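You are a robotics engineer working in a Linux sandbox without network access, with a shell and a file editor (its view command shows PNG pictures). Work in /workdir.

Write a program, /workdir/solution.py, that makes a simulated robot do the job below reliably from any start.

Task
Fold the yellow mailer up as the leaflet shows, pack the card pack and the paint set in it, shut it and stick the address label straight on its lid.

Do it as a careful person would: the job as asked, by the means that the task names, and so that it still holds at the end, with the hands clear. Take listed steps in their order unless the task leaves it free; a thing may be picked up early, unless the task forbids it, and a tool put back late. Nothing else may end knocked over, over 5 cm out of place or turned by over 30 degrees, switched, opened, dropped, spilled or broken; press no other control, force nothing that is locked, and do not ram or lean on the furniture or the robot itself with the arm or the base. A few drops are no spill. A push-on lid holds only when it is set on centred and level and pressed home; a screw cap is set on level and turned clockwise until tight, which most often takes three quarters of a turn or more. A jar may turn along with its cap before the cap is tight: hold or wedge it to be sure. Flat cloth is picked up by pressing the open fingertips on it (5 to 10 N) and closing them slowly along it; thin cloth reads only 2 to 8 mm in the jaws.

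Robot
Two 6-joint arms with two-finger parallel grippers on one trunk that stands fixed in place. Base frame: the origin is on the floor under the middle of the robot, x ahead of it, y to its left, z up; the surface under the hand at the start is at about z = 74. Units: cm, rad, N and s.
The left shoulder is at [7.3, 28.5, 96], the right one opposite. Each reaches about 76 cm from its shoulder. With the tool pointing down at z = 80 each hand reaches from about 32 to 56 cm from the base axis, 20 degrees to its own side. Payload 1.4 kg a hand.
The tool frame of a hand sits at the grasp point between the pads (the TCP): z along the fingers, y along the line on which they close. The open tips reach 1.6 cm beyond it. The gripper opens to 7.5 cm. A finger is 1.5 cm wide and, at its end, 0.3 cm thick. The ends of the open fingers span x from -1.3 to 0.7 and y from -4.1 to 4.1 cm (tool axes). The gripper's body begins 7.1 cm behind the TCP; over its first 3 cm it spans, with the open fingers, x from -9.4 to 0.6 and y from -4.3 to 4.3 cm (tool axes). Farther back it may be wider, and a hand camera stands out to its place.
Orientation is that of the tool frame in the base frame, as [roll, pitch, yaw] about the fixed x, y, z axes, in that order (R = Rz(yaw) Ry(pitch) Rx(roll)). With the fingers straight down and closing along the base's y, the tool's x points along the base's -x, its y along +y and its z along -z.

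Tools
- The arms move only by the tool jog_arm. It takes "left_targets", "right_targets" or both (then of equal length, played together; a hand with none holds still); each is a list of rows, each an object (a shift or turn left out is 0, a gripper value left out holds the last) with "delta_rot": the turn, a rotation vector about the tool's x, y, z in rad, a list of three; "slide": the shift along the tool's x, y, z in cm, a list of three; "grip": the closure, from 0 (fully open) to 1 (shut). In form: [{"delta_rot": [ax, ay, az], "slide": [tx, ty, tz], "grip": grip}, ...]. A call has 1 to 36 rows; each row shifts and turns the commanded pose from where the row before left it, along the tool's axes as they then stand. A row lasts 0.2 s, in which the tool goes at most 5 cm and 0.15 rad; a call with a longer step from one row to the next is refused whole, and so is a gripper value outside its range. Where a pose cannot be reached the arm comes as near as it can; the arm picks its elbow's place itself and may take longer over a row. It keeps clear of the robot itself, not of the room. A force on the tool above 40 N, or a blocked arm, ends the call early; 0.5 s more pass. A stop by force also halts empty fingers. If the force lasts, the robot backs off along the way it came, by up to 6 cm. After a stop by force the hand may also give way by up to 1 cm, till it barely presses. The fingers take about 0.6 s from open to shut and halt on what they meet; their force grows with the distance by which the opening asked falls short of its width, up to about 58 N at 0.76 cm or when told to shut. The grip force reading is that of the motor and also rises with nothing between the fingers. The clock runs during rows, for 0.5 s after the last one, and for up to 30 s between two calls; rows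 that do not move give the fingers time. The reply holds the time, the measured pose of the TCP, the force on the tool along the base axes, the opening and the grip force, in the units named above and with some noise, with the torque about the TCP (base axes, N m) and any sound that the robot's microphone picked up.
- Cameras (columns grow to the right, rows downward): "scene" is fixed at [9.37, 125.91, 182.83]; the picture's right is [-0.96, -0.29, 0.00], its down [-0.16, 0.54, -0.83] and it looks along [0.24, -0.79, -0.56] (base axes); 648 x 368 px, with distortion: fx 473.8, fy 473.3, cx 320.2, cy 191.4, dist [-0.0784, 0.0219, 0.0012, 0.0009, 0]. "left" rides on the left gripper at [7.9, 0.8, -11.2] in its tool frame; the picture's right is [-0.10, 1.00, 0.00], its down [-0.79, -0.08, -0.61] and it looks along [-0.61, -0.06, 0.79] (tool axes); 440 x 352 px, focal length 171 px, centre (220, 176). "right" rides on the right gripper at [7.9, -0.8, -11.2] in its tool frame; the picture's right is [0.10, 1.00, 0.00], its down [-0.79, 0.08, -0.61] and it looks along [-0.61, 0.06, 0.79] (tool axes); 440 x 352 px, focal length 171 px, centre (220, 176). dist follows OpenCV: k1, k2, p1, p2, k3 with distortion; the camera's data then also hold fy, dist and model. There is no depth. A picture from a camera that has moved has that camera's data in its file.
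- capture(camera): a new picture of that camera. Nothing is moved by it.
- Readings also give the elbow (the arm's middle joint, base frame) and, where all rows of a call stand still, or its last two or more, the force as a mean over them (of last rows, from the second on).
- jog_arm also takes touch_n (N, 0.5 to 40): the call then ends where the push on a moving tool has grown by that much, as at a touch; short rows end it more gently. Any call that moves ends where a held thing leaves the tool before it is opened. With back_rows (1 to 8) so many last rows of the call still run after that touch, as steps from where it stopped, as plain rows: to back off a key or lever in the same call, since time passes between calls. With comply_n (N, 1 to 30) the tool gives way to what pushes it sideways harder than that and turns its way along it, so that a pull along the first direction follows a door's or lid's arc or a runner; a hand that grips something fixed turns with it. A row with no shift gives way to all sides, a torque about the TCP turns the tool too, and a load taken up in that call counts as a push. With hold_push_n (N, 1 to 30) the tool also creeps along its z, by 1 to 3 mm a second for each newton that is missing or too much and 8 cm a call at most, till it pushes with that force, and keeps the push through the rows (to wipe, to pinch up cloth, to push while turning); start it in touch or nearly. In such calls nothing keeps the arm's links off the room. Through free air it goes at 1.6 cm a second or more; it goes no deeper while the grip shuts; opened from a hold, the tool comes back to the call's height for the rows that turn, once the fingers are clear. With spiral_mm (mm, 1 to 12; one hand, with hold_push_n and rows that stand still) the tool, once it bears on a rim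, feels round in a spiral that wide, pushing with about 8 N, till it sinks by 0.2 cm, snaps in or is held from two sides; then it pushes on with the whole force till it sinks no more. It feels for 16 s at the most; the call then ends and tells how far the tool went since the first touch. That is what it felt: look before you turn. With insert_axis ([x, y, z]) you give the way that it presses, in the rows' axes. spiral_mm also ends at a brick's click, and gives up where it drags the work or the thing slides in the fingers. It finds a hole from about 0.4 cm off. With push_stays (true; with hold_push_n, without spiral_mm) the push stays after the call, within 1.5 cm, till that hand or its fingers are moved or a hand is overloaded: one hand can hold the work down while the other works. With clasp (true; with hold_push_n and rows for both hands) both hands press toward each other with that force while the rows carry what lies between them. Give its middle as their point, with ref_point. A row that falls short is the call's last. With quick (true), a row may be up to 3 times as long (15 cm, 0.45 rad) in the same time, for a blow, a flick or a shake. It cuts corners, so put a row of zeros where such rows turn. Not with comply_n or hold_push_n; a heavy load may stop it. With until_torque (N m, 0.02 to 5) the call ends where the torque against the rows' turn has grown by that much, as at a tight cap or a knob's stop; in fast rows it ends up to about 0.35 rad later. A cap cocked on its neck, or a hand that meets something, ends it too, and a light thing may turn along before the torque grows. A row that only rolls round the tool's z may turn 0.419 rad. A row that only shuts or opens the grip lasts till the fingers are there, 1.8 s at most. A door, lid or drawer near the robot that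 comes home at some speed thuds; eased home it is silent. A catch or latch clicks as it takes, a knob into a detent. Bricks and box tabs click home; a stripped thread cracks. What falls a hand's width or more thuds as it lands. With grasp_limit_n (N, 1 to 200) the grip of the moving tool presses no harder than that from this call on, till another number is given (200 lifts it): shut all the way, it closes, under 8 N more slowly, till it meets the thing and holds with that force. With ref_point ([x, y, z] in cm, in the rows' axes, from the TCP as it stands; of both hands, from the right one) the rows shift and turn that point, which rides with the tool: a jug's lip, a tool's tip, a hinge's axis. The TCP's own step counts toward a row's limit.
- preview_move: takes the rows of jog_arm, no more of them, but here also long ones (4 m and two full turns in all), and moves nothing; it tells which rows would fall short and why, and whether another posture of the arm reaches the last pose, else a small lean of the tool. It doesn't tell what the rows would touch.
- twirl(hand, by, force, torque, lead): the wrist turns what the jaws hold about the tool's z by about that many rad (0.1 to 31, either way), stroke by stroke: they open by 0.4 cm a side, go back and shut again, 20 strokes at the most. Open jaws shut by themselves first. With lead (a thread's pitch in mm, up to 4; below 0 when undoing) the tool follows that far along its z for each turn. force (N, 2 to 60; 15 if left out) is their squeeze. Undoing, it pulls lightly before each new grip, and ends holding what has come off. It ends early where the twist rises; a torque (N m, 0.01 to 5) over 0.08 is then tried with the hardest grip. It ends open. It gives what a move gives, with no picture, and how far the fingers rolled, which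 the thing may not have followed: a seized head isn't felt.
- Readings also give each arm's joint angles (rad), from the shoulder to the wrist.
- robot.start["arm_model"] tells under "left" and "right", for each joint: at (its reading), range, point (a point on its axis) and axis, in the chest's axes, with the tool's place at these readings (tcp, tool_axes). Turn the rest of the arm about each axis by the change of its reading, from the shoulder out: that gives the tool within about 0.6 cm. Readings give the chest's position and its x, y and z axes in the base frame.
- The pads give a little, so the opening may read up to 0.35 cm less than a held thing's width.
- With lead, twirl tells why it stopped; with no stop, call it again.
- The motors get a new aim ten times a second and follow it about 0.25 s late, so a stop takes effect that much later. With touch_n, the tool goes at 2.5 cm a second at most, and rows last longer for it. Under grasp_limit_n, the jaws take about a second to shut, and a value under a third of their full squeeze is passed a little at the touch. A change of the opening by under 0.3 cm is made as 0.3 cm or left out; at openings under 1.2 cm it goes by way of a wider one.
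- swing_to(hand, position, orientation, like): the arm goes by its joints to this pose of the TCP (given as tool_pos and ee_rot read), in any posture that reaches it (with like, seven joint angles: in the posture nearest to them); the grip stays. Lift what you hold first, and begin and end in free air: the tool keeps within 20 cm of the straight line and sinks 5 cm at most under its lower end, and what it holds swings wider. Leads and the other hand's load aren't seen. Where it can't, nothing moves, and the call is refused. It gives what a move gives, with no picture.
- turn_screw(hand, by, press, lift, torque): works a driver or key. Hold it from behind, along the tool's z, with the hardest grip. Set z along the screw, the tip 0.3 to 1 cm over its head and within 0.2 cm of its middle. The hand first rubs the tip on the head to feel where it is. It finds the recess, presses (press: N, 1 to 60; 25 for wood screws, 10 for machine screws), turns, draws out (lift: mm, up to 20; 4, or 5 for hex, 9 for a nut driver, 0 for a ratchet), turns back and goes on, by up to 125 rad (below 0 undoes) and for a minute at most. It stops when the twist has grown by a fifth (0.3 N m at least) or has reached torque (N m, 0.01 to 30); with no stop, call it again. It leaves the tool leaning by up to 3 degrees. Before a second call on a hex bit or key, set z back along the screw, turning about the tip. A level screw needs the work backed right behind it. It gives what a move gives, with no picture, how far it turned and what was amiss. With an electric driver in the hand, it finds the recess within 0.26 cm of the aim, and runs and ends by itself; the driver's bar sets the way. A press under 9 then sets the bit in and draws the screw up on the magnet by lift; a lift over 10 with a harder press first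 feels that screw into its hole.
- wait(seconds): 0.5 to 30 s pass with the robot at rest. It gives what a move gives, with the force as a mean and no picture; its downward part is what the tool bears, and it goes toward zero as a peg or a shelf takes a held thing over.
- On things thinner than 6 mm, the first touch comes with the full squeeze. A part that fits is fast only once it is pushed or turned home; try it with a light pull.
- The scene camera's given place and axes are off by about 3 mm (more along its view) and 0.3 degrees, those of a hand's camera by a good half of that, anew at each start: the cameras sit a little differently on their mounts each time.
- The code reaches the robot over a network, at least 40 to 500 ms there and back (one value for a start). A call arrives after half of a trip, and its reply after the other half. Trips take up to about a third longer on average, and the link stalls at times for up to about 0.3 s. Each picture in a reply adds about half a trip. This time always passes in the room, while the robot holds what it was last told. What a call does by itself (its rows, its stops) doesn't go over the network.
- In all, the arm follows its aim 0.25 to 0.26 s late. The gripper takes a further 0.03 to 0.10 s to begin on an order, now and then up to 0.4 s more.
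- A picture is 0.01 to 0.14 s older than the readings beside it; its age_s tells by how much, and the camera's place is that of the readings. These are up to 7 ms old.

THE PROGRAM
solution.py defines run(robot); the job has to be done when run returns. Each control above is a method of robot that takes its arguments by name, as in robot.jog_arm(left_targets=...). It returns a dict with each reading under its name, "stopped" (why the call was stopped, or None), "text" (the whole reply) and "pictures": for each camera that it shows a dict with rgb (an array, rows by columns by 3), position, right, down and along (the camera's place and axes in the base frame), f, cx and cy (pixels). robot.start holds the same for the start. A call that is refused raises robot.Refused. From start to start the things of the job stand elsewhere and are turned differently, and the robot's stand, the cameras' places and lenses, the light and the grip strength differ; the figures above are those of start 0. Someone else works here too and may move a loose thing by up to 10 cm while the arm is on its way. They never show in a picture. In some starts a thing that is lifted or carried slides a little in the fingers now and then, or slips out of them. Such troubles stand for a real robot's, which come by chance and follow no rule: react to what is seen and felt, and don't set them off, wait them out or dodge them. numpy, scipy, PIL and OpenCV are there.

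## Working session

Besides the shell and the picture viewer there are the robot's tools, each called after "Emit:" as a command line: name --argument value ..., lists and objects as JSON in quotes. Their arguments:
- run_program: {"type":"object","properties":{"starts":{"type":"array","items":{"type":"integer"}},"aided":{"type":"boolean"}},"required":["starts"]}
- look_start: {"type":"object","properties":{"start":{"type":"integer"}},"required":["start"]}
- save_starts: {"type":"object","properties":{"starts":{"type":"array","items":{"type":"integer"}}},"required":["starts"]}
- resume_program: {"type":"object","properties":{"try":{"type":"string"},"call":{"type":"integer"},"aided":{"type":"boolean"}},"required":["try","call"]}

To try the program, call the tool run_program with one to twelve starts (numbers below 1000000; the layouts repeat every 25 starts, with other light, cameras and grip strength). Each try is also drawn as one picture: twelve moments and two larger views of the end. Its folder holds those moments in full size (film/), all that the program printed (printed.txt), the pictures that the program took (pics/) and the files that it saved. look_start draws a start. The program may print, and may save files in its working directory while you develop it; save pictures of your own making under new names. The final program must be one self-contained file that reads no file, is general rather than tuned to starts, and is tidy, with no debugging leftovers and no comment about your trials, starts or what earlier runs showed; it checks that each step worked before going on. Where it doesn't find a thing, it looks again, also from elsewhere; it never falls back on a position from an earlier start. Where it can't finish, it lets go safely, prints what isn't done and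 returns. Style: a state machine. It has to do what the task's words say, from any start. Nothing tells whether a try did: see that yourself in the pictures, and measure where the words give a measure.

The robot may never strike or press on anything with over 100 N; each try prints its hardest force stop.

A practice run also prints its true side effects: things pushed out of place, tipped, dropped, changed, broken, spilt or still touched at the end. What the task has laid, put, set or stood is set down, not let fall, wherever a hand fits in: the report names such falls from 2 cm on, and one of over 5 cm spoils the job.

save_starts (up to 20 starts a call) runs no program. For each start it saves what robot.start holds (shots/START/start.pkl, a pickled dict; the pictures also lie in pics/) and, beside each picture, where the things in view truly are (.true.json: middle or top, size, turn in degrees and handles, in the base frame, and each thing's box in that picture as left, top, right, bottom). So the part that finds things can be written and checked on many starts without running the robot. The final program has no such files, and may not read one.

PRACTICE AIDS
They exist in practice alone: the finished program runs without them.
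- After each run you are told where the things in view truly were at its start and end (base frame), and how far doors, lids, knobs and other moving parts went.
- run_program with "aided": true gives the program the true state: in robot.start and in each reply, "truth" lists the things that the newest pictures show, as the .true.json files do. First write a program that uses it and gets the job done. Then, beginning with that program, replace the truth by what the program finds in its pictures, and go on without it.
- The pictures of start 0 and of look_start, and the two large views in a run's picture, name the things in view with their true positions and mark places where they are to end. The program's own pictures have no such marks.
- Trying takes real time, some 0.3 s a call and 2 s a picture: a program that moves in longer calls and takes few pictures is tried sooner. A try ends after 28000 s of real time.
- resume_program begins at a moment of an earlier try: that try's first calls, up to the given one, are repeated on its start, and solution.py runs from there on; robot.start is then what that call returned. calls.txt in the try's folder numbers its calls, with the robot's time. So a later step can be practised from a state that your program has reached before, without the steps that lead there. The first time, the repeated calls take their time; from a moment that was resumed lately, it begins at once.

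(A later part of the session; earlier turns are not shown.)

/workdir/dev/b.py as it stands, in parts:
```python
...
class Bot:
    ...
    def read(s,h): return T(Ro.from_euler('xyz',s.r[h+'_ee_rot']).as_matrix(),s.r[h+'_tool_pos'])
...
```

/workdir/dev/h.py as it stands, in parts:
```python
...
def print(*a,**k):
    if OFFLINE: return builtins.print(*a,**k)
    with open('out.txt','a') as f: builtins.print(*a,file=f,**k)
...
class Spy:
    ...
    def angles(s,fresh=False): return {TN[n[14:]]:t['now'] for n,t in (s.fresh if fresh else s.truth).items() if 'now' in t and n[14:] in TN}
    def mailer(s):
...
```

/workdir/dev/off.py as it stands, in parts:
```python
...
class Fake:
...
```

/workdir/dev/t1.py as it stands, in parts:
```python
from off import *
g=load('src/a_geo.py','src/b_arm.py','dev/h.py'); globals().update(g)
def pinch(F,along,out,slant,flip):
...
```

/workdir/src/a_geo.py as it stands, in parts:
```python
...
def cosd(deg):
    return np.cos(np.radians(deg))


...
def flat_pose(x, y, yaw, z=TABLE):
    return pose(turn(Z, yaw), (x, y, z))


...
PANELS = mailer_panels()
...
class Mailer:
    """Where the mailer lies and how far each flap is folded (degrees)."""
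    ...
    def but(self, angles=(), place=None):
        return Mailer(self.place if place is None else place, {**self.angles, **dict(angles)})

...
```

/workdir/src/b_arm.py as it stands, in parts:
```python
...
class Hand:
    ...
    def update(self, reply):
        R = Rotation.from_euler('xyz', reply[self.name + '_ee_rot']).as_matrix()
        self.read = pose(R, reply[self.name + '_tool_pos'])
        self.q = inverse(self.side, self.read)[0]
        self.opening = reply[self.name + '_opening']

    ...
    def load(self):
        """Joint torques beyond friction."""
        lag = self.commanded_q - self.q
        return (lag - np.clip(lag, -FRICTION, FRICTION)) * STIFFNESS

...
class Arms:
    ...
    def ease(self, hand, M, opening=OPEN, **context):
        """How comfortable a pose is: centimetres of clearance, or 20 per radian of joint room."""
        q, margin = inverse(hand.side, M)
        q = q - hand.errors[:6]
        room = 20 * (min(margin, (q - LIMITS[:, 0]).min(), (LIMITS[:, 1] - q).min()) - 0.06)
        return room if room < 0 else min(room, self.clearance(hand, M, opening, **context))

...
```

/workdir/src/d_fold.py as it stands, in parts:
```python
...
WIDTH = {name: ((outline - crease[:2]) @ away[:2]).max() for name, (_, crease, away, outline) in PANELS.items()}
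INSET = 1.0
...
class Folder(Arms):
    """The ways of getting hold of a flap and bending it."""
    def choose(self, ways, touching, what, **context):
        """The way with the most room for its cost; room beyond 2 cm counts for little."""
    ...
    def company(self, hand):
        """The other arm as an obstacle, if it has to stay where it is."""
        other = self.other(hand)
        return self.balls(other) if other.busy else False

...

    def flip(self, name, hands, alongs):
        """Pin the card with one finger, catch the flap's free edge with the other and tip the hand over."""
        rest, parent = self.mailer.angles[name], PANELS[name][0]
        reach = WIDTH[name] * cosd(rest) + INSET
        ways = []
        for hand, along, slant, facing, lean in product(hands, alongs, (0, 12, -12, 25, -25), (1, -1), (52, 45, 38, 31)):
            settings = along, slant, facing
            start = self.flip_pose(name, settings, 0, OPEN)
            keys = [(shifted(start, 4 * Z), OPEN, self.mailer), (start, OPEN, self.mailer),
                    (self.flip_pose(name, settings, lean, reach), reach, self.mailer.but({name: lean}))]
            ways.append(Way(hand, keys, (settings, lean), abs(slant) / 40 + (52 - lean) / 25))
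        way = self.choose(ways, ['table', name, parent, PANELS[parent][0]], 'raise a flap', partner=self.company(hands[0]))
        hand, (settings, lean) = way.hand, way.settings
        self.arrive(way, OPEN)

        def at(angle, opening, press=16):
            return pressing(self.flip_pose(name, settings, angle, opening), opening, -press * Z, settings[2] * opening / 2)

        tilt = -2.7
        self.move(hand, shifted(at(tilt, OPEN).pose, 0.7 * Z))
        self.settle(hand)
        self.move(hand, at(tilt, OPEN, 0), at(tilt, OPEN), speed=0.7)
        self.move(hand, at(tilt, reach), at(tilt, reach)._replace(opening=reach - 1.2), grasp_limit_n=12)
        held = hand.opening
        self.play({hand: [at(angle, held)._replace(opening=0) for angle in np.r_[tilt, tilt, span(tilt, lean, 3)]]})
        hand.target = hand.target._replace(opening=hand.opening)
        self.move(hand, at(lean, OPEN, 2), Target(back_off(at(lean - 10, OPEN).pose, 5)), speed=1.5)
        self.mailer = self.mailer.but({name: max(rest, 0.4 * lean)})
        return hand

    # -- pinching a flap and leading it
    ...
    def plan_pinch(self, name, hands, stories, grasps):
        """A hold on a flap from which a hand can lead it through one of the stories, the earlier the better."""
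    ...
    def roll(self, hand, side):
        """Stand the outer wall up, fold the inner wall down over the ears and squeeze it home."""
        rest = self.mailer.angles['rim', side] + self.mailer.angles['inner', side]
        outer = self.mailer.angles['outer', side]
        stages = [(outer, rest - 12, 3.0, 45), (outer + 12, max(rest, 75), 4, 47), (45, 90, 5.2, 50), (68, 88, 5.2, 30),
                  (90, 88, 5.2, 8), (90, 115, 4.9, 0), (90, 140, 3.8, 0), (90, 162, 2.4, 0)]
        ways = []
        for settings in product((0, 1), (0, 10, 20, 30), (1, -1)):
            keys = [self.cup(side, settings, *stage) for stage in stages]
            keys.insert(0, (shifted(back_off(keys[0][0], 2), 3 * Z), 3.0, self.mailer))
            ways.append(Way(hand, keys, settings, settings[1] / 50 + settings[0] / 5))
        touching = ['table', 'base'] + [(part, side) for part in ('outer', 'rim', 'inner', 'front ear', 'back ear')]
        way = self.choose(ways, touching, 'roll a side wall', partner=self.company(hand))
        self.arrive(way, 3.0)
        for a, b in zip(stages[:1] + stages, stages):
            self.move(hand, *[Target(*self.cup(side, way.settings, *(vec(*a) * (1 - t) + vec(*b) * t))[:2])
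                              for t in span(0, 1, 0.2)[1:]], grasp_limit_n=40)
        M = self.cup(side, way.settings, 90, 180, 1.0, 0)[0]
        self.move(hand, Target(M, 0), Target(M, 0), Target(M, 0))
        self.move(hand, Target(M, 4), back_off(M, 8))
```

```bash
cd /workdir; python3 - <<'E'
s=open('src/d_fold.py').read()
s=s.replace('''    def flip(self, name, hands, alongs):
        """Pin the card with one finger, catch the flap's free edge with the other and tip the hand over."""
''','''    def plan_flip(self, name, hands, alongs):
''')
s=s.replace('''        way = self.choose(ways, ['table', name, parent, PANELS[parent][0]], 'raise a flap', partner=self.company(hands[0]))
        hand, (settings, lean) = way.hand, way.settings
''','''        return self.choose(ways, ['table', name, parent, PANELS[parent][0]], 'raise a flap', partner=self.company(hands[0]))

    def flip(self, name, way):
        """Pin the card with one finger, catch the flap's free edge with the other and tip the hand over."""
        hand, (settings, lean) = way.hand, way.settings
        rest = self.mailer.angles[name]
        reach = WIDTH[name] * cosd(rest) + INSET
''')
s=s.replace("        self.mailer = self.mailer.but({name: max(rest, 0.4 * lean)})\n        return hand\n","        self.mailer = self.mailer.but({name: 0.7 * rest + 0.4 * lean})\n")
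open('src/d_fold.py','w').write(s)
E
cat > dev/t2.py <<'E'
from off import *
g=load('src/a_geo.py','src/b_arm.py','src/d_fold.py'); globals().update(g)
A=Folder(Fake(g)); L,R=A.hands[1],A.hands[-1]
def sc(f,touch):
    try: w=f()
    except Trouble: return None,-1
    return w,min(A.ease(w.hand,M,o,mailer=m,touching=touch,partner=False) for M,o,m in w.keys)
SL=(0,15,-15,30,-30,42,-42)
for x in (37,42):
 for y in (-12,0,8):
  for yaw in (-60,-75,-90,-105,-120):
    P=flat_pose(x,y,yaw); out='%d %3d %4d '%(x,y,yaw)
    A.mailer=Mailer(P); w,e=sc(lambda:A.plan_flip('front',[R,L],[-5,5]),['table','front','base']); out+='| flip %s '%(w and '%s %2d %.1f'%(w.hand.name[0],w.settings[1],e))
    for rest in (25,33):
        A.mailer=Mailer(P,{'front':rest}); w,e=sc(lambda:A.plan_pinch('front',[R,L],[[{'front':90}]],[(a,4.4,s) for s in SL for a in (-6,6)]),['table','front']); out+='| pinch %s '%(w and '%s %.1f'%(w.hand.name[0],e))
    A.mailer=Mailer(P,{'front':55}); w,e=sc(lambda:A.plan_pinch('front',[R,L],[[{'front':a}] for a in (145,140,135,130,125)],[(a,4.4,s) for s in SL for a in (-6,6)]),['table','front']); out+='| over %s '%(w and '%s %d %.1f'%(w.hand.name[0],w.settings[1][-1]['front'],e))
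    for h,s in((R,1),(L,-1)):
        n=('back ear',s); A.mailer=Mailer(P,{'front':75}); w,e=sc(lambda:A.plan_flip(n,[h],[.6*s]),['table',n,'back','base']); out+='| be %s '%(w and '%2d %.1f'%(w.settings[1],e))
        A.mailer=Mailer(P,{'front':75,n:25}); w,e=sc(lambda:A.plan_pinch(n,[h],[[{n:a}] for a in (145,140,135,130,125)],[(.3*s,3.9,sl) for sl in SL]),['table',n]); out+='%s '%(w and '%d %.1f'%(w.settings[1][-1][n],e))
    A.mailer=Mailer(P,{'front':75,n:76,('front ear',-1):80}); w,e=sc(lambda:A.plan_pinch(n,[L],[[{n:a,'back':45},{'back':90}] for a in (80,70,90)],[(a,3.9,sl) for sl in (40,35,30,25,20) for a in (.6,1.2)]),['table',n]); out+='| back %s '%(w and '%.1f'%e)
    print(out.replace('None','   --   '))
E
cd dev; python3 t2.py
```

```text
37 -12  -60 | flip r 31 3.6 | pinch r 0.2 | pinch r 0.2 | over r 125 0.4 | be 52 1.8 145 1.2 | be    --       --    | back 0.2 
37 -12  -75 | flip r 38 2.7 | pinch    --    | pinch    --    | over r 130 0.2 | be 52 1.8 145 1.2 | be    --       --    | back    --    
37 -12  -90 | flip r 38 3.6 | pinch    --    | pinch    --    | over    --    | be 52 1.8 145 1.2 | be    --       --    | back    --    
37 -12 -105 | flip r 45 2.6 | pinch    --    | pinch    --    | over r 125 0.1 | be 45 2.0 135 1.7 | be    --    130 0.1 | back    --    
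37 -12 -120 | flip r 52 2.7 | pinch l 0.7 | pinch l 1.0 | over r 125 0.5 | be 45 2.0 130 1.9 | be    --    130 0.1 | back    --    
37   0  -60 | flip l 52 2.5 | pinch r 0.7 | pinch r 0.6 | over    --    | be 38 1.9 130 1.9 | be 31 1.9 125 1.8 | back 0.2 
37   0  -75 | flip l 38 3.6 | pinch    --    | pinch    --    | over r 130 0.3 | be 45 1.7 145 1.1 | be 31 1.9 130 1.6 | back    --    
37   0  -90 | flip r 31 3.6 | pinch    --    | pinch    --    | over    --    | be 45 1.7 135 1.4 | be 45 1.7 135 1.4 | back    --    
37   0 -105 | flip r 38 3.6 | pinch    --    | pinch    --    | over l 130 0.3 | be 31 1.9 130 1.6 | be 45 1.7 145 1.1 | back    --    
37   0 -120 | flip r 52 2.5 | pinch l 0.7 | pinch l 0.6 | over    --    | be 31 1.9 125 1.8 | be 38 1.9 130 1.9 | back    --    
37   8  -60 | flip l 52 2.7 | pinch r 0.7 | pinch r 0.9 | over l 125 0.5 | be 38 1.8 130 1.6 | be 38 1.9 125 2.2 | back 0.2 
37   8  -75 | flip l 38 3.6 | pinch    --    | pinch    --    | over r 125 0.3 | be 31 1.8 130 0.1 | be 45 2.0 130 1.9 | back    --    
37   8  -90 | flip l 38 2.9 | pinch    --    | pinch    --    | over    --    | be 31 1.8 130 0.1 | be 52 1.7 140 1.5 | back    --    
37   8 -105 | flip r 45 3.4 | pinch    --    | pinch    --    | over l 125 0.2 | be 31 1.8 125 0.1 | be 52 1.8 145 1.2 | back    --    
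37   8 -120 | flip r 45 2.7 | pinch l 0.2 | pinch l 0.2 | over    --    | be 31 1.1    --    | be 52 1.8 145 1.2 | back    --    
42 -12  -60 | flip l 52 2.6 | pinch r 1.6 | pinch r 2.1 | over    --    | be 52 1.8 145 1.1 | be    --       --    | back    --    
42 -12  -75 | flip r 31 3.0 | pinch r 0.9 | pinch r 1.2 | over r 125 0.2 | be 52 1.8 145 1.2 | be    --       --    | back    --    
42 -12  -90 | flip r 31 3.6 | pinch l 0.6 | pinch l 0.9 | over r 125 1.2 | be 45 2.0 135 1.7 | be    --       --    | back    --    
42 -12 -105 | flip r 38 2.2 | pinch l 1.4 | pinch l 1.6 | over r 135 1.5 | be 38 1.9 130 1.9 | be    --       --    | back    --    
42 -12 -120 | flip r 52 2.9 | pinch l 2.1 | pinch l 2.2 | over r 145 1.5 | be 38 1.9 125 2.2 | be    --    130 0.1 | back    --    
42   0  -60 | flip l 52 3.3 | pinch r 2.0 | pinch r 2.2 | over l 145 1.5 | be 45 1.7 145 1.1 | be 31 1.8 125 0.5 | back 0.1 
42   0  -75 | flip l 52 2.6 | pinch r 1.3 | pinch r 1.3 | over l 125 1.5 | be 45 1.7 140 1.2 | be 38 1.8 125 0.9 | back    --    
42   0  -90 | flip r 31 3.4 | pinch l 0.5 | pinch r 0.7 | over r 130 0.7 | be 38 1.8 125 1.8 | be 38 1.8 125 1.8 | back    --    
42   0 -105 | flip r 52 2.6 | pinch l 1.3 | pinch l 1.3 | over r 125 1.5 | be 38 1.8 125 0.9 | be 45 1.7 140 1.2 | back    --    
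42   0 -120 | flip r 52 3.3 | pinch l 2.0 | pinch l 2.2 | over r 145 1.5 | be 31 1.8 125 0.5 | be 45 1.7 145 1.1 | back    --    
42   8  -60 | flip l 52 3.3 | pinch r 2.1 | pinch r 2.2 | over l 145 1.5 | be    --    130 0.1 | be 31 1.9 130 1.6 | back    --    
42   8  -75 | flip l 31 3.6 | pinch r 1.4 | pinch r 1.5 | over l 135 1.5 | be    --    130 0.1 | be 38 1.9 140 1.2 | back    --    
42   8  -90 | flip l 31 3.1 | pinch r 0.6 | pinch r 0.9 | over l 125 1.2 | be    --    125 0.1 | be 38 1.9 145 1.1 | back    --    
42   8 -105 | flip r 52 2.6 | pinch l 1.2 | pinch l 1.4 | over r 125 0.6 | be    --       --    | be 45 2.0 135 1.7 | back    --    
42   8 -120 | flip r 52 2.3 | pinch l 1.7 | pinch l 2.2 | over r 125 0.8 | be    --       --    | be 52 1.8 145 1.1 | back    --    
```

```bash
cd /workdir; ls; ls src dev; wc -l src/*; cat src/a_geo.py
```

```text
dev
pics
runs
shots
solution.py
src
start0
v
dev:
b.py
build.sh
c1.py
cal.pkl
cal.py
cal2.py
colfit.py
colfit2.py
colfit3.py
e1.py
e10.py
e2.py
e3.py
e4.py
e5.py
e6.py
e7.py
e8.py
e9.py
flat.py
geo.py
h.py
hj.py
k.py
kin0.py
lay.py
mk
mk.sh
mont.py
off.py
offrun.py
rect.py
stiff.py
t1.py
t2.py
tab.py
u.py
x1.py
x2.py
x3.py

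src:
a_geo.py
b_arm.py
d_fold.py
  303 src/a_geo.py
  241 src/b_arm.py
  237 src/d_fold.py
  781 total
from collections import namedtuple
from functools import cached_property
from itertools import product

import cv2
import numpy as np
from scipy.ndimage import map_coordinates
from scipy.optimize import least_squares
from scipy.spatial.transform import Rotation

# ---------------------------------------------------------------- geometry

X, Y, Z = np.eye(3)
TABLE = 74.0


def vec(*values):
    return np.array(values, float)


def unit(v):
    return np.asarray(v, float) / np.linalg.norm(v)


def sind(deg):
    return np.sin(np.radians(deg))


def cosd(deg):
    return np.cos(np.radians(deg))


def wrap(deg, period=360):
    return (deg + period / 2) % period - period / 2


def turn(axis, deg):
    """Rotation matrix about an axis."""
    x, y, z = unit(axis)
    K = np.array([[0, -z, y], [z, 0, -x], [-y, x, 0]])
    return np.eye(3) + sind(deg) * K + (1 - cosd(deg)) * K @ K


def pose(R=None, p=None):
    M = np.eye(4)
    if R is not None:
        M[:3, :3] = R
    if p is not None:
        M[:3, 3] = p
    return M


def flat_pose(x, y, yaw, z=TABLE):
    return pose(turn(Z, yaw), (x, y, z))


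def yaw_of(M):
    return np.degrees(np.arctan2(M[1, 0], M[0, 0]))


def twist(x):
    """Pose from a rotation vector and a shift."""
    return pose(Rotation.from_rotvec(x[:3]).as_matrix(), x[3:6])


def inv(M):
    return pose(M[:3, :3].T, -M[:3, :3].T @ M[:3, 3])


def apply(M, points):
    return np.asarray(points, float) @ M[:3, :3].T + M[:3, 3]


def shifted(M, by):
    return pose(None, by) @ M


def rotvec(R):
    return Rotation.from_matrix(R).as_rotvec()


def distance(A, B):
    """Shift (cm) and turn (rad) between two poses."""
    cosine = (np.sum(A[:3, :3] * B[:3, :3]) - 1) / 2
    return np.linalg.norm(A[:3, 3] - B[:3, 3]), np.arccos(np.clip(cosine, -1, 1))


def blend(A, B, t):
    step = rotvec(A[:3, :3].T @ B[:3, :3])
    return pose(A[:3, :3] @ Rotation.from_rotvec(step * t).as_matrix(),
                A[:3, 3] * (1 - t) + B[:3, 3] * t)


def aim(z, x):
    """Tool orientation with the fingers along z and the camera side toward x."""
    z = unit(z)
    x = unit(x - z * np.dot(x, z))
    return np.column_stack([x, np.cross(z, x), z])


def tip_at(R, point, side=0.0):
    """Tool pose with a fingertip, `side` cm off the middle, at a point."""
    return pose(R, np.asarray(point, float) - R @ vec(0, side, TIP))


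# ---------------------------------------------------------------- arm model

TIP = 1.6
OPEN = 7.5
LIMITS = np.array([[-2.58, 3.02], [-1.536, 2.06], [0.035, 3.054],
                   [-1.536, 1.536], [0.035, 3.107], [-2.06, 2.06]])
STIFFNESS = vec(80, 80, 80, 10, 10, 10)
FRICTION = np.radians([0.15, 0.5, 0.35, 0.3, 0.28, 0.33])
FLANGE = np.array([[0, 0, 1], [0, 1, 0], [-1, 0, 0.0]])
HAND = vec(16.63, 0, -4.4)
UPPER, FORE, WRIST = 26.4, vec(24.5, 0, 6), 7.4


def rot_x(a):
    c, s = np.cos(a), np.sin(a)
    return np.array([[1, 0, 0], [0, c, -s], [0, s, c]])


def rot_y(a):
    c, s = np.cos(a), np.sin(a)
    return np.array([[c, 0, s], [0, 1, 0], [-s, 0, c]])


def rot_z(a):
    c, s = np.cos(a), np.sin(a)
    return np.array([[c, -s, 0], [s, c, 0], [0, 0, 1]])


def chain(side, q):
    """Tool pose, joint places and joint axes; side is +1 (left) or -1."""
    R = rot_z(-side * q[0])
    root = vec(6, 30 * side, 96)
    shoulder, across = root + 2 * R[:, 0], R[:, 1]
    R = R @ rot_y(q[1])
    elbow = shoulder + UPPER * R[:, 2]
    R = R @ rot_y(q[2] - np.pi / 2)
    pitch = elbow + R @ FORE
    R = R @ rot_y(q[3])
    wrist, up = pitch + WRIST * R[:, 0], R[:, 2]
    R = R @ rot_z(side * (q[4] - np.pi / 2)) @ rot_x(-side * q[5])
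    places = np.array([root, shoulder, elbow, pitch, wrist, wrist])
    axes = np.array([-side * Z, across, across, across, side * up, -side * R[:, 0]])
    return pose(R @ FLANGE, wrist + R @ HAND), places, axes


def inverse(side, M):
    """Joint angles for a tool pose, and their margin to the limits (rad)."""
    R = M[:3, :3] @ FLANGE.T
    wrist = M[:3, 3] - R @ HAND - vec(6, 30 * side, 96)
    bearing = np.arctan2(wrist[1], wrist[0])
    L = rot_z(-bearing) @ R
    yaw, pitch = np.arcsin(np.clip(L[1, 0], -1, 1)), np.arctan2(-L[2, 0], L[0, 0])
    N = (rot_y(pitch) @ rot_z(yaw)).T @ L
    out = np.hypot(wrist[0], wrist[1]) - 2 - WRIST * np.cos(pitch)
    up = wrist[2] + WRIST * np.sin(pitch)
    fore, span = np.hypot(FORE[0], FORE[2]), np.hypot(out, up)
    bend = np.arccos(np.clip((span ** 2 - UPPER ** 2 - fore ** 2) / (2 * UPPER * fore), -1, 1))
    q1 = np.arctan2(out, up) - np.arctan2(fore * np.sin(bend), UPPER + fore * np.cos(bend))
    q2 = bend + np.arctan2(FORE[2], FORE[0])
    q = vec(-side * bearing, q1, q2, pitch - q1 - q2 + np.pi / 2,
            side * yaw + np.pi / 2, -side * np.arctan2(N[2, 1], N[1, 1]))
    return q, min((q - LIMITS[:, 0]).min(), (LIMITS[:, 1] - q).min(), (UPPER + fore - span) / 10)


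def torques(side, q, force, point, moment=(0, 0, 0)):
    """Joint torques (N m) that exert a force at a point, and a moment."""
    _, places, axes = chain(side, q)
    return np.sum(axes * (np.cross((point - places) / 100, force) + moment), axis=1)


def weight_torques(side, q):
    M, P, axes = chain(side, q)
    centres = np.array([(P[1] + P[2]) / 2, (P[2] + P[3]) / 2, P[3], P[4], apply(M, (-4, 0, -9))])
    weights = vec(1.3, 1.0, 0.45, 0.4, 0.9) * 0.098
    carried = np.array([[1, 1, 1, 1, 1], [1, 1, 1, 1, 1], [0, 1, 1, 1, 1],
                        [0, 0, 0, 1, 1], [0, 0, 0, 0, 1], [0, 0, 0, 0, 1]]) * weights
    lever = carried @ centres - carried.sum(1)[:, None] * P
    return axes[:, 1] * lever[:, 0] - axes[:, 0] * lever[:, 1]


def true_pose(side, q, errors, load=0.0):
    """Where the tool is. The errors: joint offsets, camera mount, stand, sag (six of each)."""
    middle = pose(None, (37, 0, TABLE))
    M = chain(side, q + errors[:6] + errors[18:24] * (weight_torques(side, q) - load))[0]
    return middle @ twist(errors[12:18]) @ inv(middle) @ M


# Balls (x, y, z, radius) that cover one finger and the rest of a hand.
FINGER = np.array([[0, .2, .3, .45], [-1, .2, 0, .4], [0, .4, -1.5, .6], [-2, .4, -1.6, .5],
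                   [0, .6, -3.2, .7], [-3, .6, -3.2, .7], [-1.5, .7, -3.5, .7],
                   [-.3, .9, -5.2, 1], [-3, .9, -5.3, 1], [-5.6, .9, -5.3, 1],
                   [-.5, 1.1, -7, 1.1], [-4.4, 1.1, -7, 1.1], [-8.3, 1.1, -7, 1.1]])
BODY = np.array([[x, y, -8.8, 1.8] for x in (-1.1, -4.4, -7.7) for y in (-2.6, 0, 2.6)]
                + [[-4.4, 0, -12.5, 3.5], [7.9, 1, -11.5, 2], [7.9, -1, -11.5, 2],
                   [4.8, 0, -12, 1.3], [2, 0, -12, 1.3]])


def arm_balls(side, q, M, opening):
    """Centres and radii of balls that cover a hand, its wrist and forearm."""
    finger = FINGER + (0, opening / 2, 0, 0)
    hand = np.vstack([finger, finger * (1, -1, 1, 1), BODY])
    _, P, axes = chain(side, q)
    up, back = side * axes[4], unit(P[2] - P[3])
    links = [P[4] + 3 * up, P[4] - 2.5 * up, P[3] - 3 * side * axes[3], P[3],
             (P[3] + P[4]) / 2 + 4 * up, P[3] + 6 * back, P[3] + 12 * back]
    return (np.vstack([apply(M, hand[:, :3]), links]),
            np.r_[hand[:, 3], 5.6, 3.8, 3.8, 4.5, 4.3, 4.8, 4.0])


# ---------------------------------------------------------------- the mailer
# Its frame: origin on the table under the middle of the base, X to the right,
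# Y toward the lid. Flaps that come in pairs are keyed (name, +1 or -1 along X).

CARD = 0.3


def mirrored(half):
    return half + [(-x, y) for x, y in half[::-1]]


def mailer_panels():
    """name: (parent, middle of the crease, direction away from it, outline)."""
    panels = {
        'base': (None, (0, 0), (0, 1), mirrored([(9.32, -5.91), (9.32, 5.91)])),
        'front': ('base', (0, -5.91), (0, -1), mirrored([(8.99, -11.95), (8.99, -5.91)])),
        'back': ('base', (0, 5.91), (0, 1), mirrored([(8.99, 5.91), (8.99, 11.97)])),
        'lid': ('back', (0, 11.97), (0, 1), mirrored([(8.22, 11.97), (8.22, 23.46)])),
        'tuck': ('lid', (0, 23.46), (0, 1), mirrored(
            [(7.75, 23.46), (7.75, 27), (7.5, 27.9), (6.7, 28.65), (5.6, 28.95)]))}
    ear = [(8.99, 6.15), (14.5, 6.15), (14.5, 10.15), (12.3, 11.65), (8.99, 11.85)]
    pairs = {
        'front ear': ('front', (8.99, -9), [(x, -y) for x, y in ear[::-1]]),
        'back ear': ('back', (8.99, 9), ear),
        'wing': ('lid', (8.22, 18.5), [(8.22, 12.05), (9.5, 12.6), (11, 13.7), (12.4, 15.5), (13.4, 17.1),
                                       (13.45, 19), (13.3, 21.1), (8.22, 22.9)]),
        'outer': ('base', (9.32, 0), [(9.32, -5.95), (15.44, -5.95), (15.44, 5.95), (9.32, 5.95)]),
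        'rim': ('outer', (15.44, 0), [(15.44, -5.65), (16.11, -5.65), (16.11, 5.65), (15.44, 5.65)]),
        'inner': ('rim', (16.11, 0), [(16.11, -5.65), (22, -5.35), (22, 5.35), (16.11, 5.65)])}
    for s in (1, -1):
        for name, (parent, (x, y), outline) in pairs.items():
            panels[name, s] = ((parent, s) if parent in pairs else parent, (s * x, y), (s, 0),
                               [(s * a, b) for a, b in outline[::s]])
    return {name: (parent, vec(*crease, CARD / 2), vec(*away, 0), np.array(outline, float))
            for name, (parent, crease, away, outline) in panels.items()}


PANELS = mailer_panels()
NAMES = list(PANELS)


def edge_lines(outline):
    """Outward normal and offset of each edge of a convex outline, padded to ten."""
    along = np.roll(outline, -1, 0) - outline
    normals = along[:, ::-1] * (1, -1) / np.linalg.norm(along, axis=1)[:, None]
    return np.resize(np.c_[normals, -np.sum(outline * normals, 1)], (10, 3))


EDGE_LINES = np.array([edge_lines(panel[3]) for panel in PANELS.values()])


def beside_panels(local):
    """How far points, given in each panel's own frame, lie outside its outline."""
    return (local[..., :2] @ EDGE_LINES[..., :2].transpose(0, 2, 1) + EDGE_LINES[:, None, :, 2]).max(-1)


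class Mailer:
    """Where the mailer lies and how far each flap is folded (degrees)."""

    def __init__(self, place, angles=()):
        self.place = place
        self.angles = {**dict.fromkeys(PANELS, 0.0), **dict(angles)}

    def but(self, angles=(), place=None):
        return Mailer(self.place if place is None else place, {**self.angles, **dict(angles)})

    @cached_property
    def frames(self):
        """For each panel, the pose that takes its flat outline to where it is."""
        frames = {None: self.place}
        for name, (parent, crease, away, _) in PANELS.items():
            R = turn((away[1], -away[0], 0), self.angles[name])
            frames[name] = frames[parent] @ pose(R, crease - R @ crease)
        return np.array([frames[name] for name in NAMES])

    def flap(self, name, angle=None):
        """Frame of a flap: origin on its crease, y away from it, z out of its inner face."""
        mailer = self if angle is None else self.but({name: angle})
        _, crease, away, _ = PANELS[name]
        return mailer.frames[NAMES.index(name)] @ pose(np.column_stack([np.cross(away, Z), away, Z]), crease)

    def local(self, points):
        """Points in the frame of each panel."""
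        return (points - self.frames[:, None, :3, 3]) @ self.frames[:, :3, :3]

    def gaps(self, centres, radii):
        """Clearance of each panel (rows) from each ball (columns)."""
        local = self.local(centres)
        return np.hypot(np.maximum(beside_panels(local), 0), local[..., 2] - CARD / 2) - radii - CARD / 2
```

```bash
cd /workdir; cat src/b_arm.py
```

```text
# ---------------------------------------------------------------- moving

class Trouble(Exception):
    """A step could not be done as planned; the job looks again and retries."""


# A true tool pose, the jaws' opening, and the force and moment to exert there.
Target = namedtuple('Target', 'pose opening push', defaults=(None, np.zeros(6)))
USUAL_ERRORS = np.r_[np.zeros(18), 0, 0.001, -0.0005, 0.009, 0.013, 0.006]


def pressing(M, opening, force, side=0.0):
    """Target that exerts a force with the fingertips, `side` cm off the middle."""
    lever = M[:3, :3] @ vec(0, side, TIP) / 100
    return Target(M, opening, np.r_[force, np.cross(lever, force)])


class Hand:
    """One arm: its readings, its calibration and what it was last told."""

    def __init__(self, side, reply):
        self.side, self.name = side, 'left' if side > 0 else 'right'
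        self.errors = USUAL_ERRORS.copy()
        self.busy = None
        self.update(reply)
        self.rebase()

    def update(self, reply):
        R = Rotation.from_euler('xyz', reply[self.name + '_ee_rot']).as_matrix()
        self.read = pose(R, reply[self.name + '_tool_pos'])
        self.q = inverse(self.side, self.read)[0]
        self.opening = reply[self.name + '_opening']

    def rebase(self):
        """Take the measured pose as the commanded one, as the robot does after a stop."""
        self.commanded, self.commanded_q, self.wanted_q = self.read, self.q, self.q
        self.lead, self.trim = np.zeros(6), np.zeros(6)
        self.target = Target(self.pose, self.opening)

    @property
    def load(self):
        """Joint torques beyond friction."""
        lag = self.commanded_q - self.q
        return (lag - np.clip(lag, -FRICTION, FRICTION)) * STIFFNESS

    @property
    def pose(self):
        return true_pose(self.side, self.q, self.errors, self.load)

    def tip(self, side=0):
        return apply(self.pose, (0, side * self.opening / 2, TIP))

    def joints_for(self, M):
        """The joint readings at which the tool truly has this pose, and their margin."""
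        read = M
        for _ in range(3):
            q, _ = inverse(self.side, read)
            read = chain(self.side, q)[0] @ inv(true_pose(self.side, q, self.errors)) @ M
        return inverse(self.side, read)

    def command(self, target):
        """Pose to command for a target: ahead of it by the friction and the load."""
        q = self.joints_for(target.pose)[0]
        self.lead = np.clip(self.lead + 3 * (q - self.wanted_q), -FRICTION, FRICTION)
        self.wanted_q, self.target = q, target
        load = torques(self.side, q, target.push[:3], target.pose[:3, 3], target.push[3:])
        q = q + self.lead + self.trim + load * (1 / STIFFNESS + self.errors[18:24])
        self.commanded_q = np.clip(q, LIMITS[:, 0] + 0.01, LIMITS[:, 1] - 0.01)
        return chain(self.side, self.commanded_q)[0]

    def line(self, targets, speed, spin):
        """Targets at even steps along straight lines."""
        steps, last = [], self.target
        for goal in targets:
            goal = goal if isinstance(goal, Target) else Target(goal)
            if goal.opening is None:
                goal = goal._replace(opening=last.opening)
            shift, angle = distance(last.pose, goal.pose)
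            count = int(np.ceil(max(shift / speed, angle / spin, abs(goal.opening - last.opening) / 1.5,
                                    np.abs(goal.push - last.push).max() / 6, 0.5)))
            for t in np.arange(1, count + 1) / count:
                steps.append(Target(blend(last.pose, goal.pose, t), last.opening * (1 - t) + goal.opening * t,
                                    last.push * (1 - t) + goal.push * t))
            last = goal
        return steps


def block(M, size):
    """An obstacle: a box that stands on the pose M."""
    return inv(M @ pose(None, (0, 0, size[2] / 2))), vec(*size) / 2


FIXTURES = {'table': block(flat_pose(60, 0, 0, TABLE - 10), (120, 240, 10)),
            'trunk': block(flat_pose(0, 0, 0, 60), (35, 90, 29.5)),
            'leaflet': block(flat_pose(78, 0, 0), (22, 200, 30))}
TIPS = np.r_[0, 1, len(FINGER), len(FINGER) + 1]


class Arms:
    """Both arms, with a map of what they must keep clear of."""

    def __init__(self, robot):
        self.robot = robot
        self.hands = {side: Hand(side, robot.start) for side in (1, -1)}
        self.obstacles = dict(FIXTURES)
        self.mailer = None
        self.random = np.random.default_rng(0)

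    def other(self, hand):
        return self.hands[-hand.side]

    def take(self, reply):
        for hand in self.hands.values():
            hand.update(reply)
        return reply

    def wait(self, seconds):
        return self.take(self.robot.wait(seconds=seconds))

    def play(self, paths, **options):
        """Run targets, one a row, for one hand or both. Returns why it stopped, if it did."""
        rows = {hand: [] for hand in paths}
        for i in range(max(map(len, paths.values()))):
            goals = {hand: hand.command(path[min(i, len(path) - 1)]) for hand, path in paths.items()}
            gaps = np.array([distance(hand.commanded, M) for hand, M in goals.items()])
            count = int(np.ceil(max((gaps / (4.8, 0.145)).max(), 0.5)))
            for hand, M in goals.items():
                begin = hand.commanded
                for t in np.arange(1, count + 1) / count:
                    step = inv(hand.commanded) @ blend(begin, M, t)
                    hand.commanded = hand.commanded @ step
                    rows[hand].append({'slide': step[:3, 3].tolist(), 'delta_rot': rotvec(step[:3, :3]).tolist(),
                                       'grip': float(np.clip(1 - hand.target.opening / OPEN, 0, 1))})
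                hand.commanded = M
        for i in range(0, max(map(len, rows.values())), 36):
            batch = {hand.name + '_targets': mine[i:i + 36] for hand, mine in rows.items()}
            reply = self.take(self.robot.jog_arm(**batch, **options))
            if reply['stopped'] or 'short' in reply['text']:
                for hand in paths:
                    hand.rebase()
                return reply['stopped'] or 'a pose was out of reach'
        return None

    def move(self, hand, *targets, speed=2.0, spin=0.1, **options):
        """Straight lines through targets; a stop is trouble."""
        stop = self.play({hand: hand.line(targets, speed, spin)}, **options)
        if stop:
            raise Trouble(stop)

    def settle(self, hand, tolerance=0.12):
        """In free air, take out what is left between the tool and its target."""
        for _ in range(3):
            shift, angle = distance(hand.pose, hand.target.pose)
            if shift < tolerance and angle < 0.012:
                return
            miss = hand.wanted_q - hand.q
            lead = np.where(np.abs(miss) > 0.0015, np.sign(miss) * FRICTION, hand.lead)
            hand.trim = np.clip(hand.trim + 0.8 * miss * (lead * hand.lead > 0), -0.02, 0.02)
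            hand.lead = lead
            self.move(hand, hand.target)

    # -- clearance and routes

    def balls(self, hand, M=None, opening=None):
        M = hand.target.pose if M is None else M
        return arm_balls(hand.side, inverse(hand.side, M)[0], M, hand.target.opening if opening is None else opening)

    def clearance(self, hand, M, opening, mailer=None, touching=(), partner=None):
        """Least gap of an arm from the room, the mailer and the other arm.

        The fingers may meet whatever `touching` names."""
        centres, radii = self.balls(hand, M, opening)
        fingers = 2 * len(FINGER)
        gaps = []
        for name, (into, half) in self.obstacles.items():
            beyond = np.abs(apply(into, centres)) - half
            gap = np.linalg.norm(np.maximum(beyond, 0), axis=1) + np.minimum(beyond.max(1), 0) - radii
            gaps.append(gap[fingers if name in touching else 0:].min())
        mailer = mailer or self.mailer
        if mailer:
            gap = mailer.gaps(centres, radii)
            gap[[name in touching for name in NAMES], :fingers] = np.inf
            gaps.append(gap.min())
        if partner is not False:
            others, sizes = partner or self.balls(self.other(hand))
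            gaps.append((np.linalg.norm(centres[:, None] - others, axis=2) - radii[:, None] - sizes).min() - 1)
        return min(gaps)

    def ease(self, hand, M, opening=OPEN, **context):
        """How comfortable a pose is: centimetres of clearance, or 20 per radian of joint room."""
        q, margin = inverse(hand.side, M)
        q = q - hand.errors[:6]
        room = 20 * (min(margin, (q - LIMITS[:, 0]).min(), (LIMITS[:, 1] - q).min()) - 0.06)
        return room if room < 0 else min(room, self.clearance(hand, M, opening, **context))

    def route(self, hand, goal, opening):
        """A path of poses to the goal that is straight in the joints between a few waypoints."""
        begin, side = hand.target.pose, hand.side
        context = dict(opening=max(opening, hand.target.opening), partner=self.balls(self.other(hand)))
        ends = [(M, self.clearance(hand, M, **context)) for M in (begin, goal)]

        def leg(a, b):
            count = int(np.ceil(max(np.abs((b - a) * (50, 50, 40, 32, 28, 22)).sum() / 4.5, 1)))
            poses = [chain(side, a + (b - a) * t)[0] for t in np.arange(1, count + 1) / count]
            for M in poses[count // 2:] + poses[:count // 2]:
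                need = min(2.0, *(gap - 0.3 + 0.15 * distance(M, end)[0] for end, gap in ends))
                if self.clearance(hand, M, **context) < need:
                    return None
            return poses

        rest = vec(0.1, 0.1, 1.4, 1.2, 1.57, 0)
        for attempt in range(400):
            lifts = self.random.uniform(0, min(attempt, 15), 2) * (attempt > 0)
            stops = [inverse(side, M)[0] for M in
                     (begin, shifted(begin, lifts[0] * Z), shifted(goal, lifts[1] * Z), goal)]
            if attempt > 12:
                middle = (stops[1] + stops[2]) / 2
                stops.insert(2, middle + (rest - middle) * self.random.uniform(0, 1.2, 6))
            stops[1:-1] = np.clip(stops[1:-1], LIMITS[:, 0] + 0.12, LIMITS[:, 1] - 0.12)
            path = []
            for a, b in zip(stops, stops[1:]):
                poses = leg(a, b)
                if poses is None:
                    break
                path += poses
            else:
                return path
        raise Trouble('no free way for the %s hand' % hand.name)

    def travel(self, hand, goal, opening=None):
        """Go through free air to a pose."""
        opening = hand.target.opening if opening is None else opening
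        path, kept = self.route(hand, goal, opening), [hand.target.pose]
        for M, after in zip(path, path[1:]):
            shift, angle = distance(kept[-1], after)
            if shift > 4.3 or angle > 0.125:
                kept.append(M)
        hand.trim = np.zeros(6)
        self.move(hand, *(Target(M, opening) for M in kept[1:] + [goal]), speed=4.5, spin=0.135)
```

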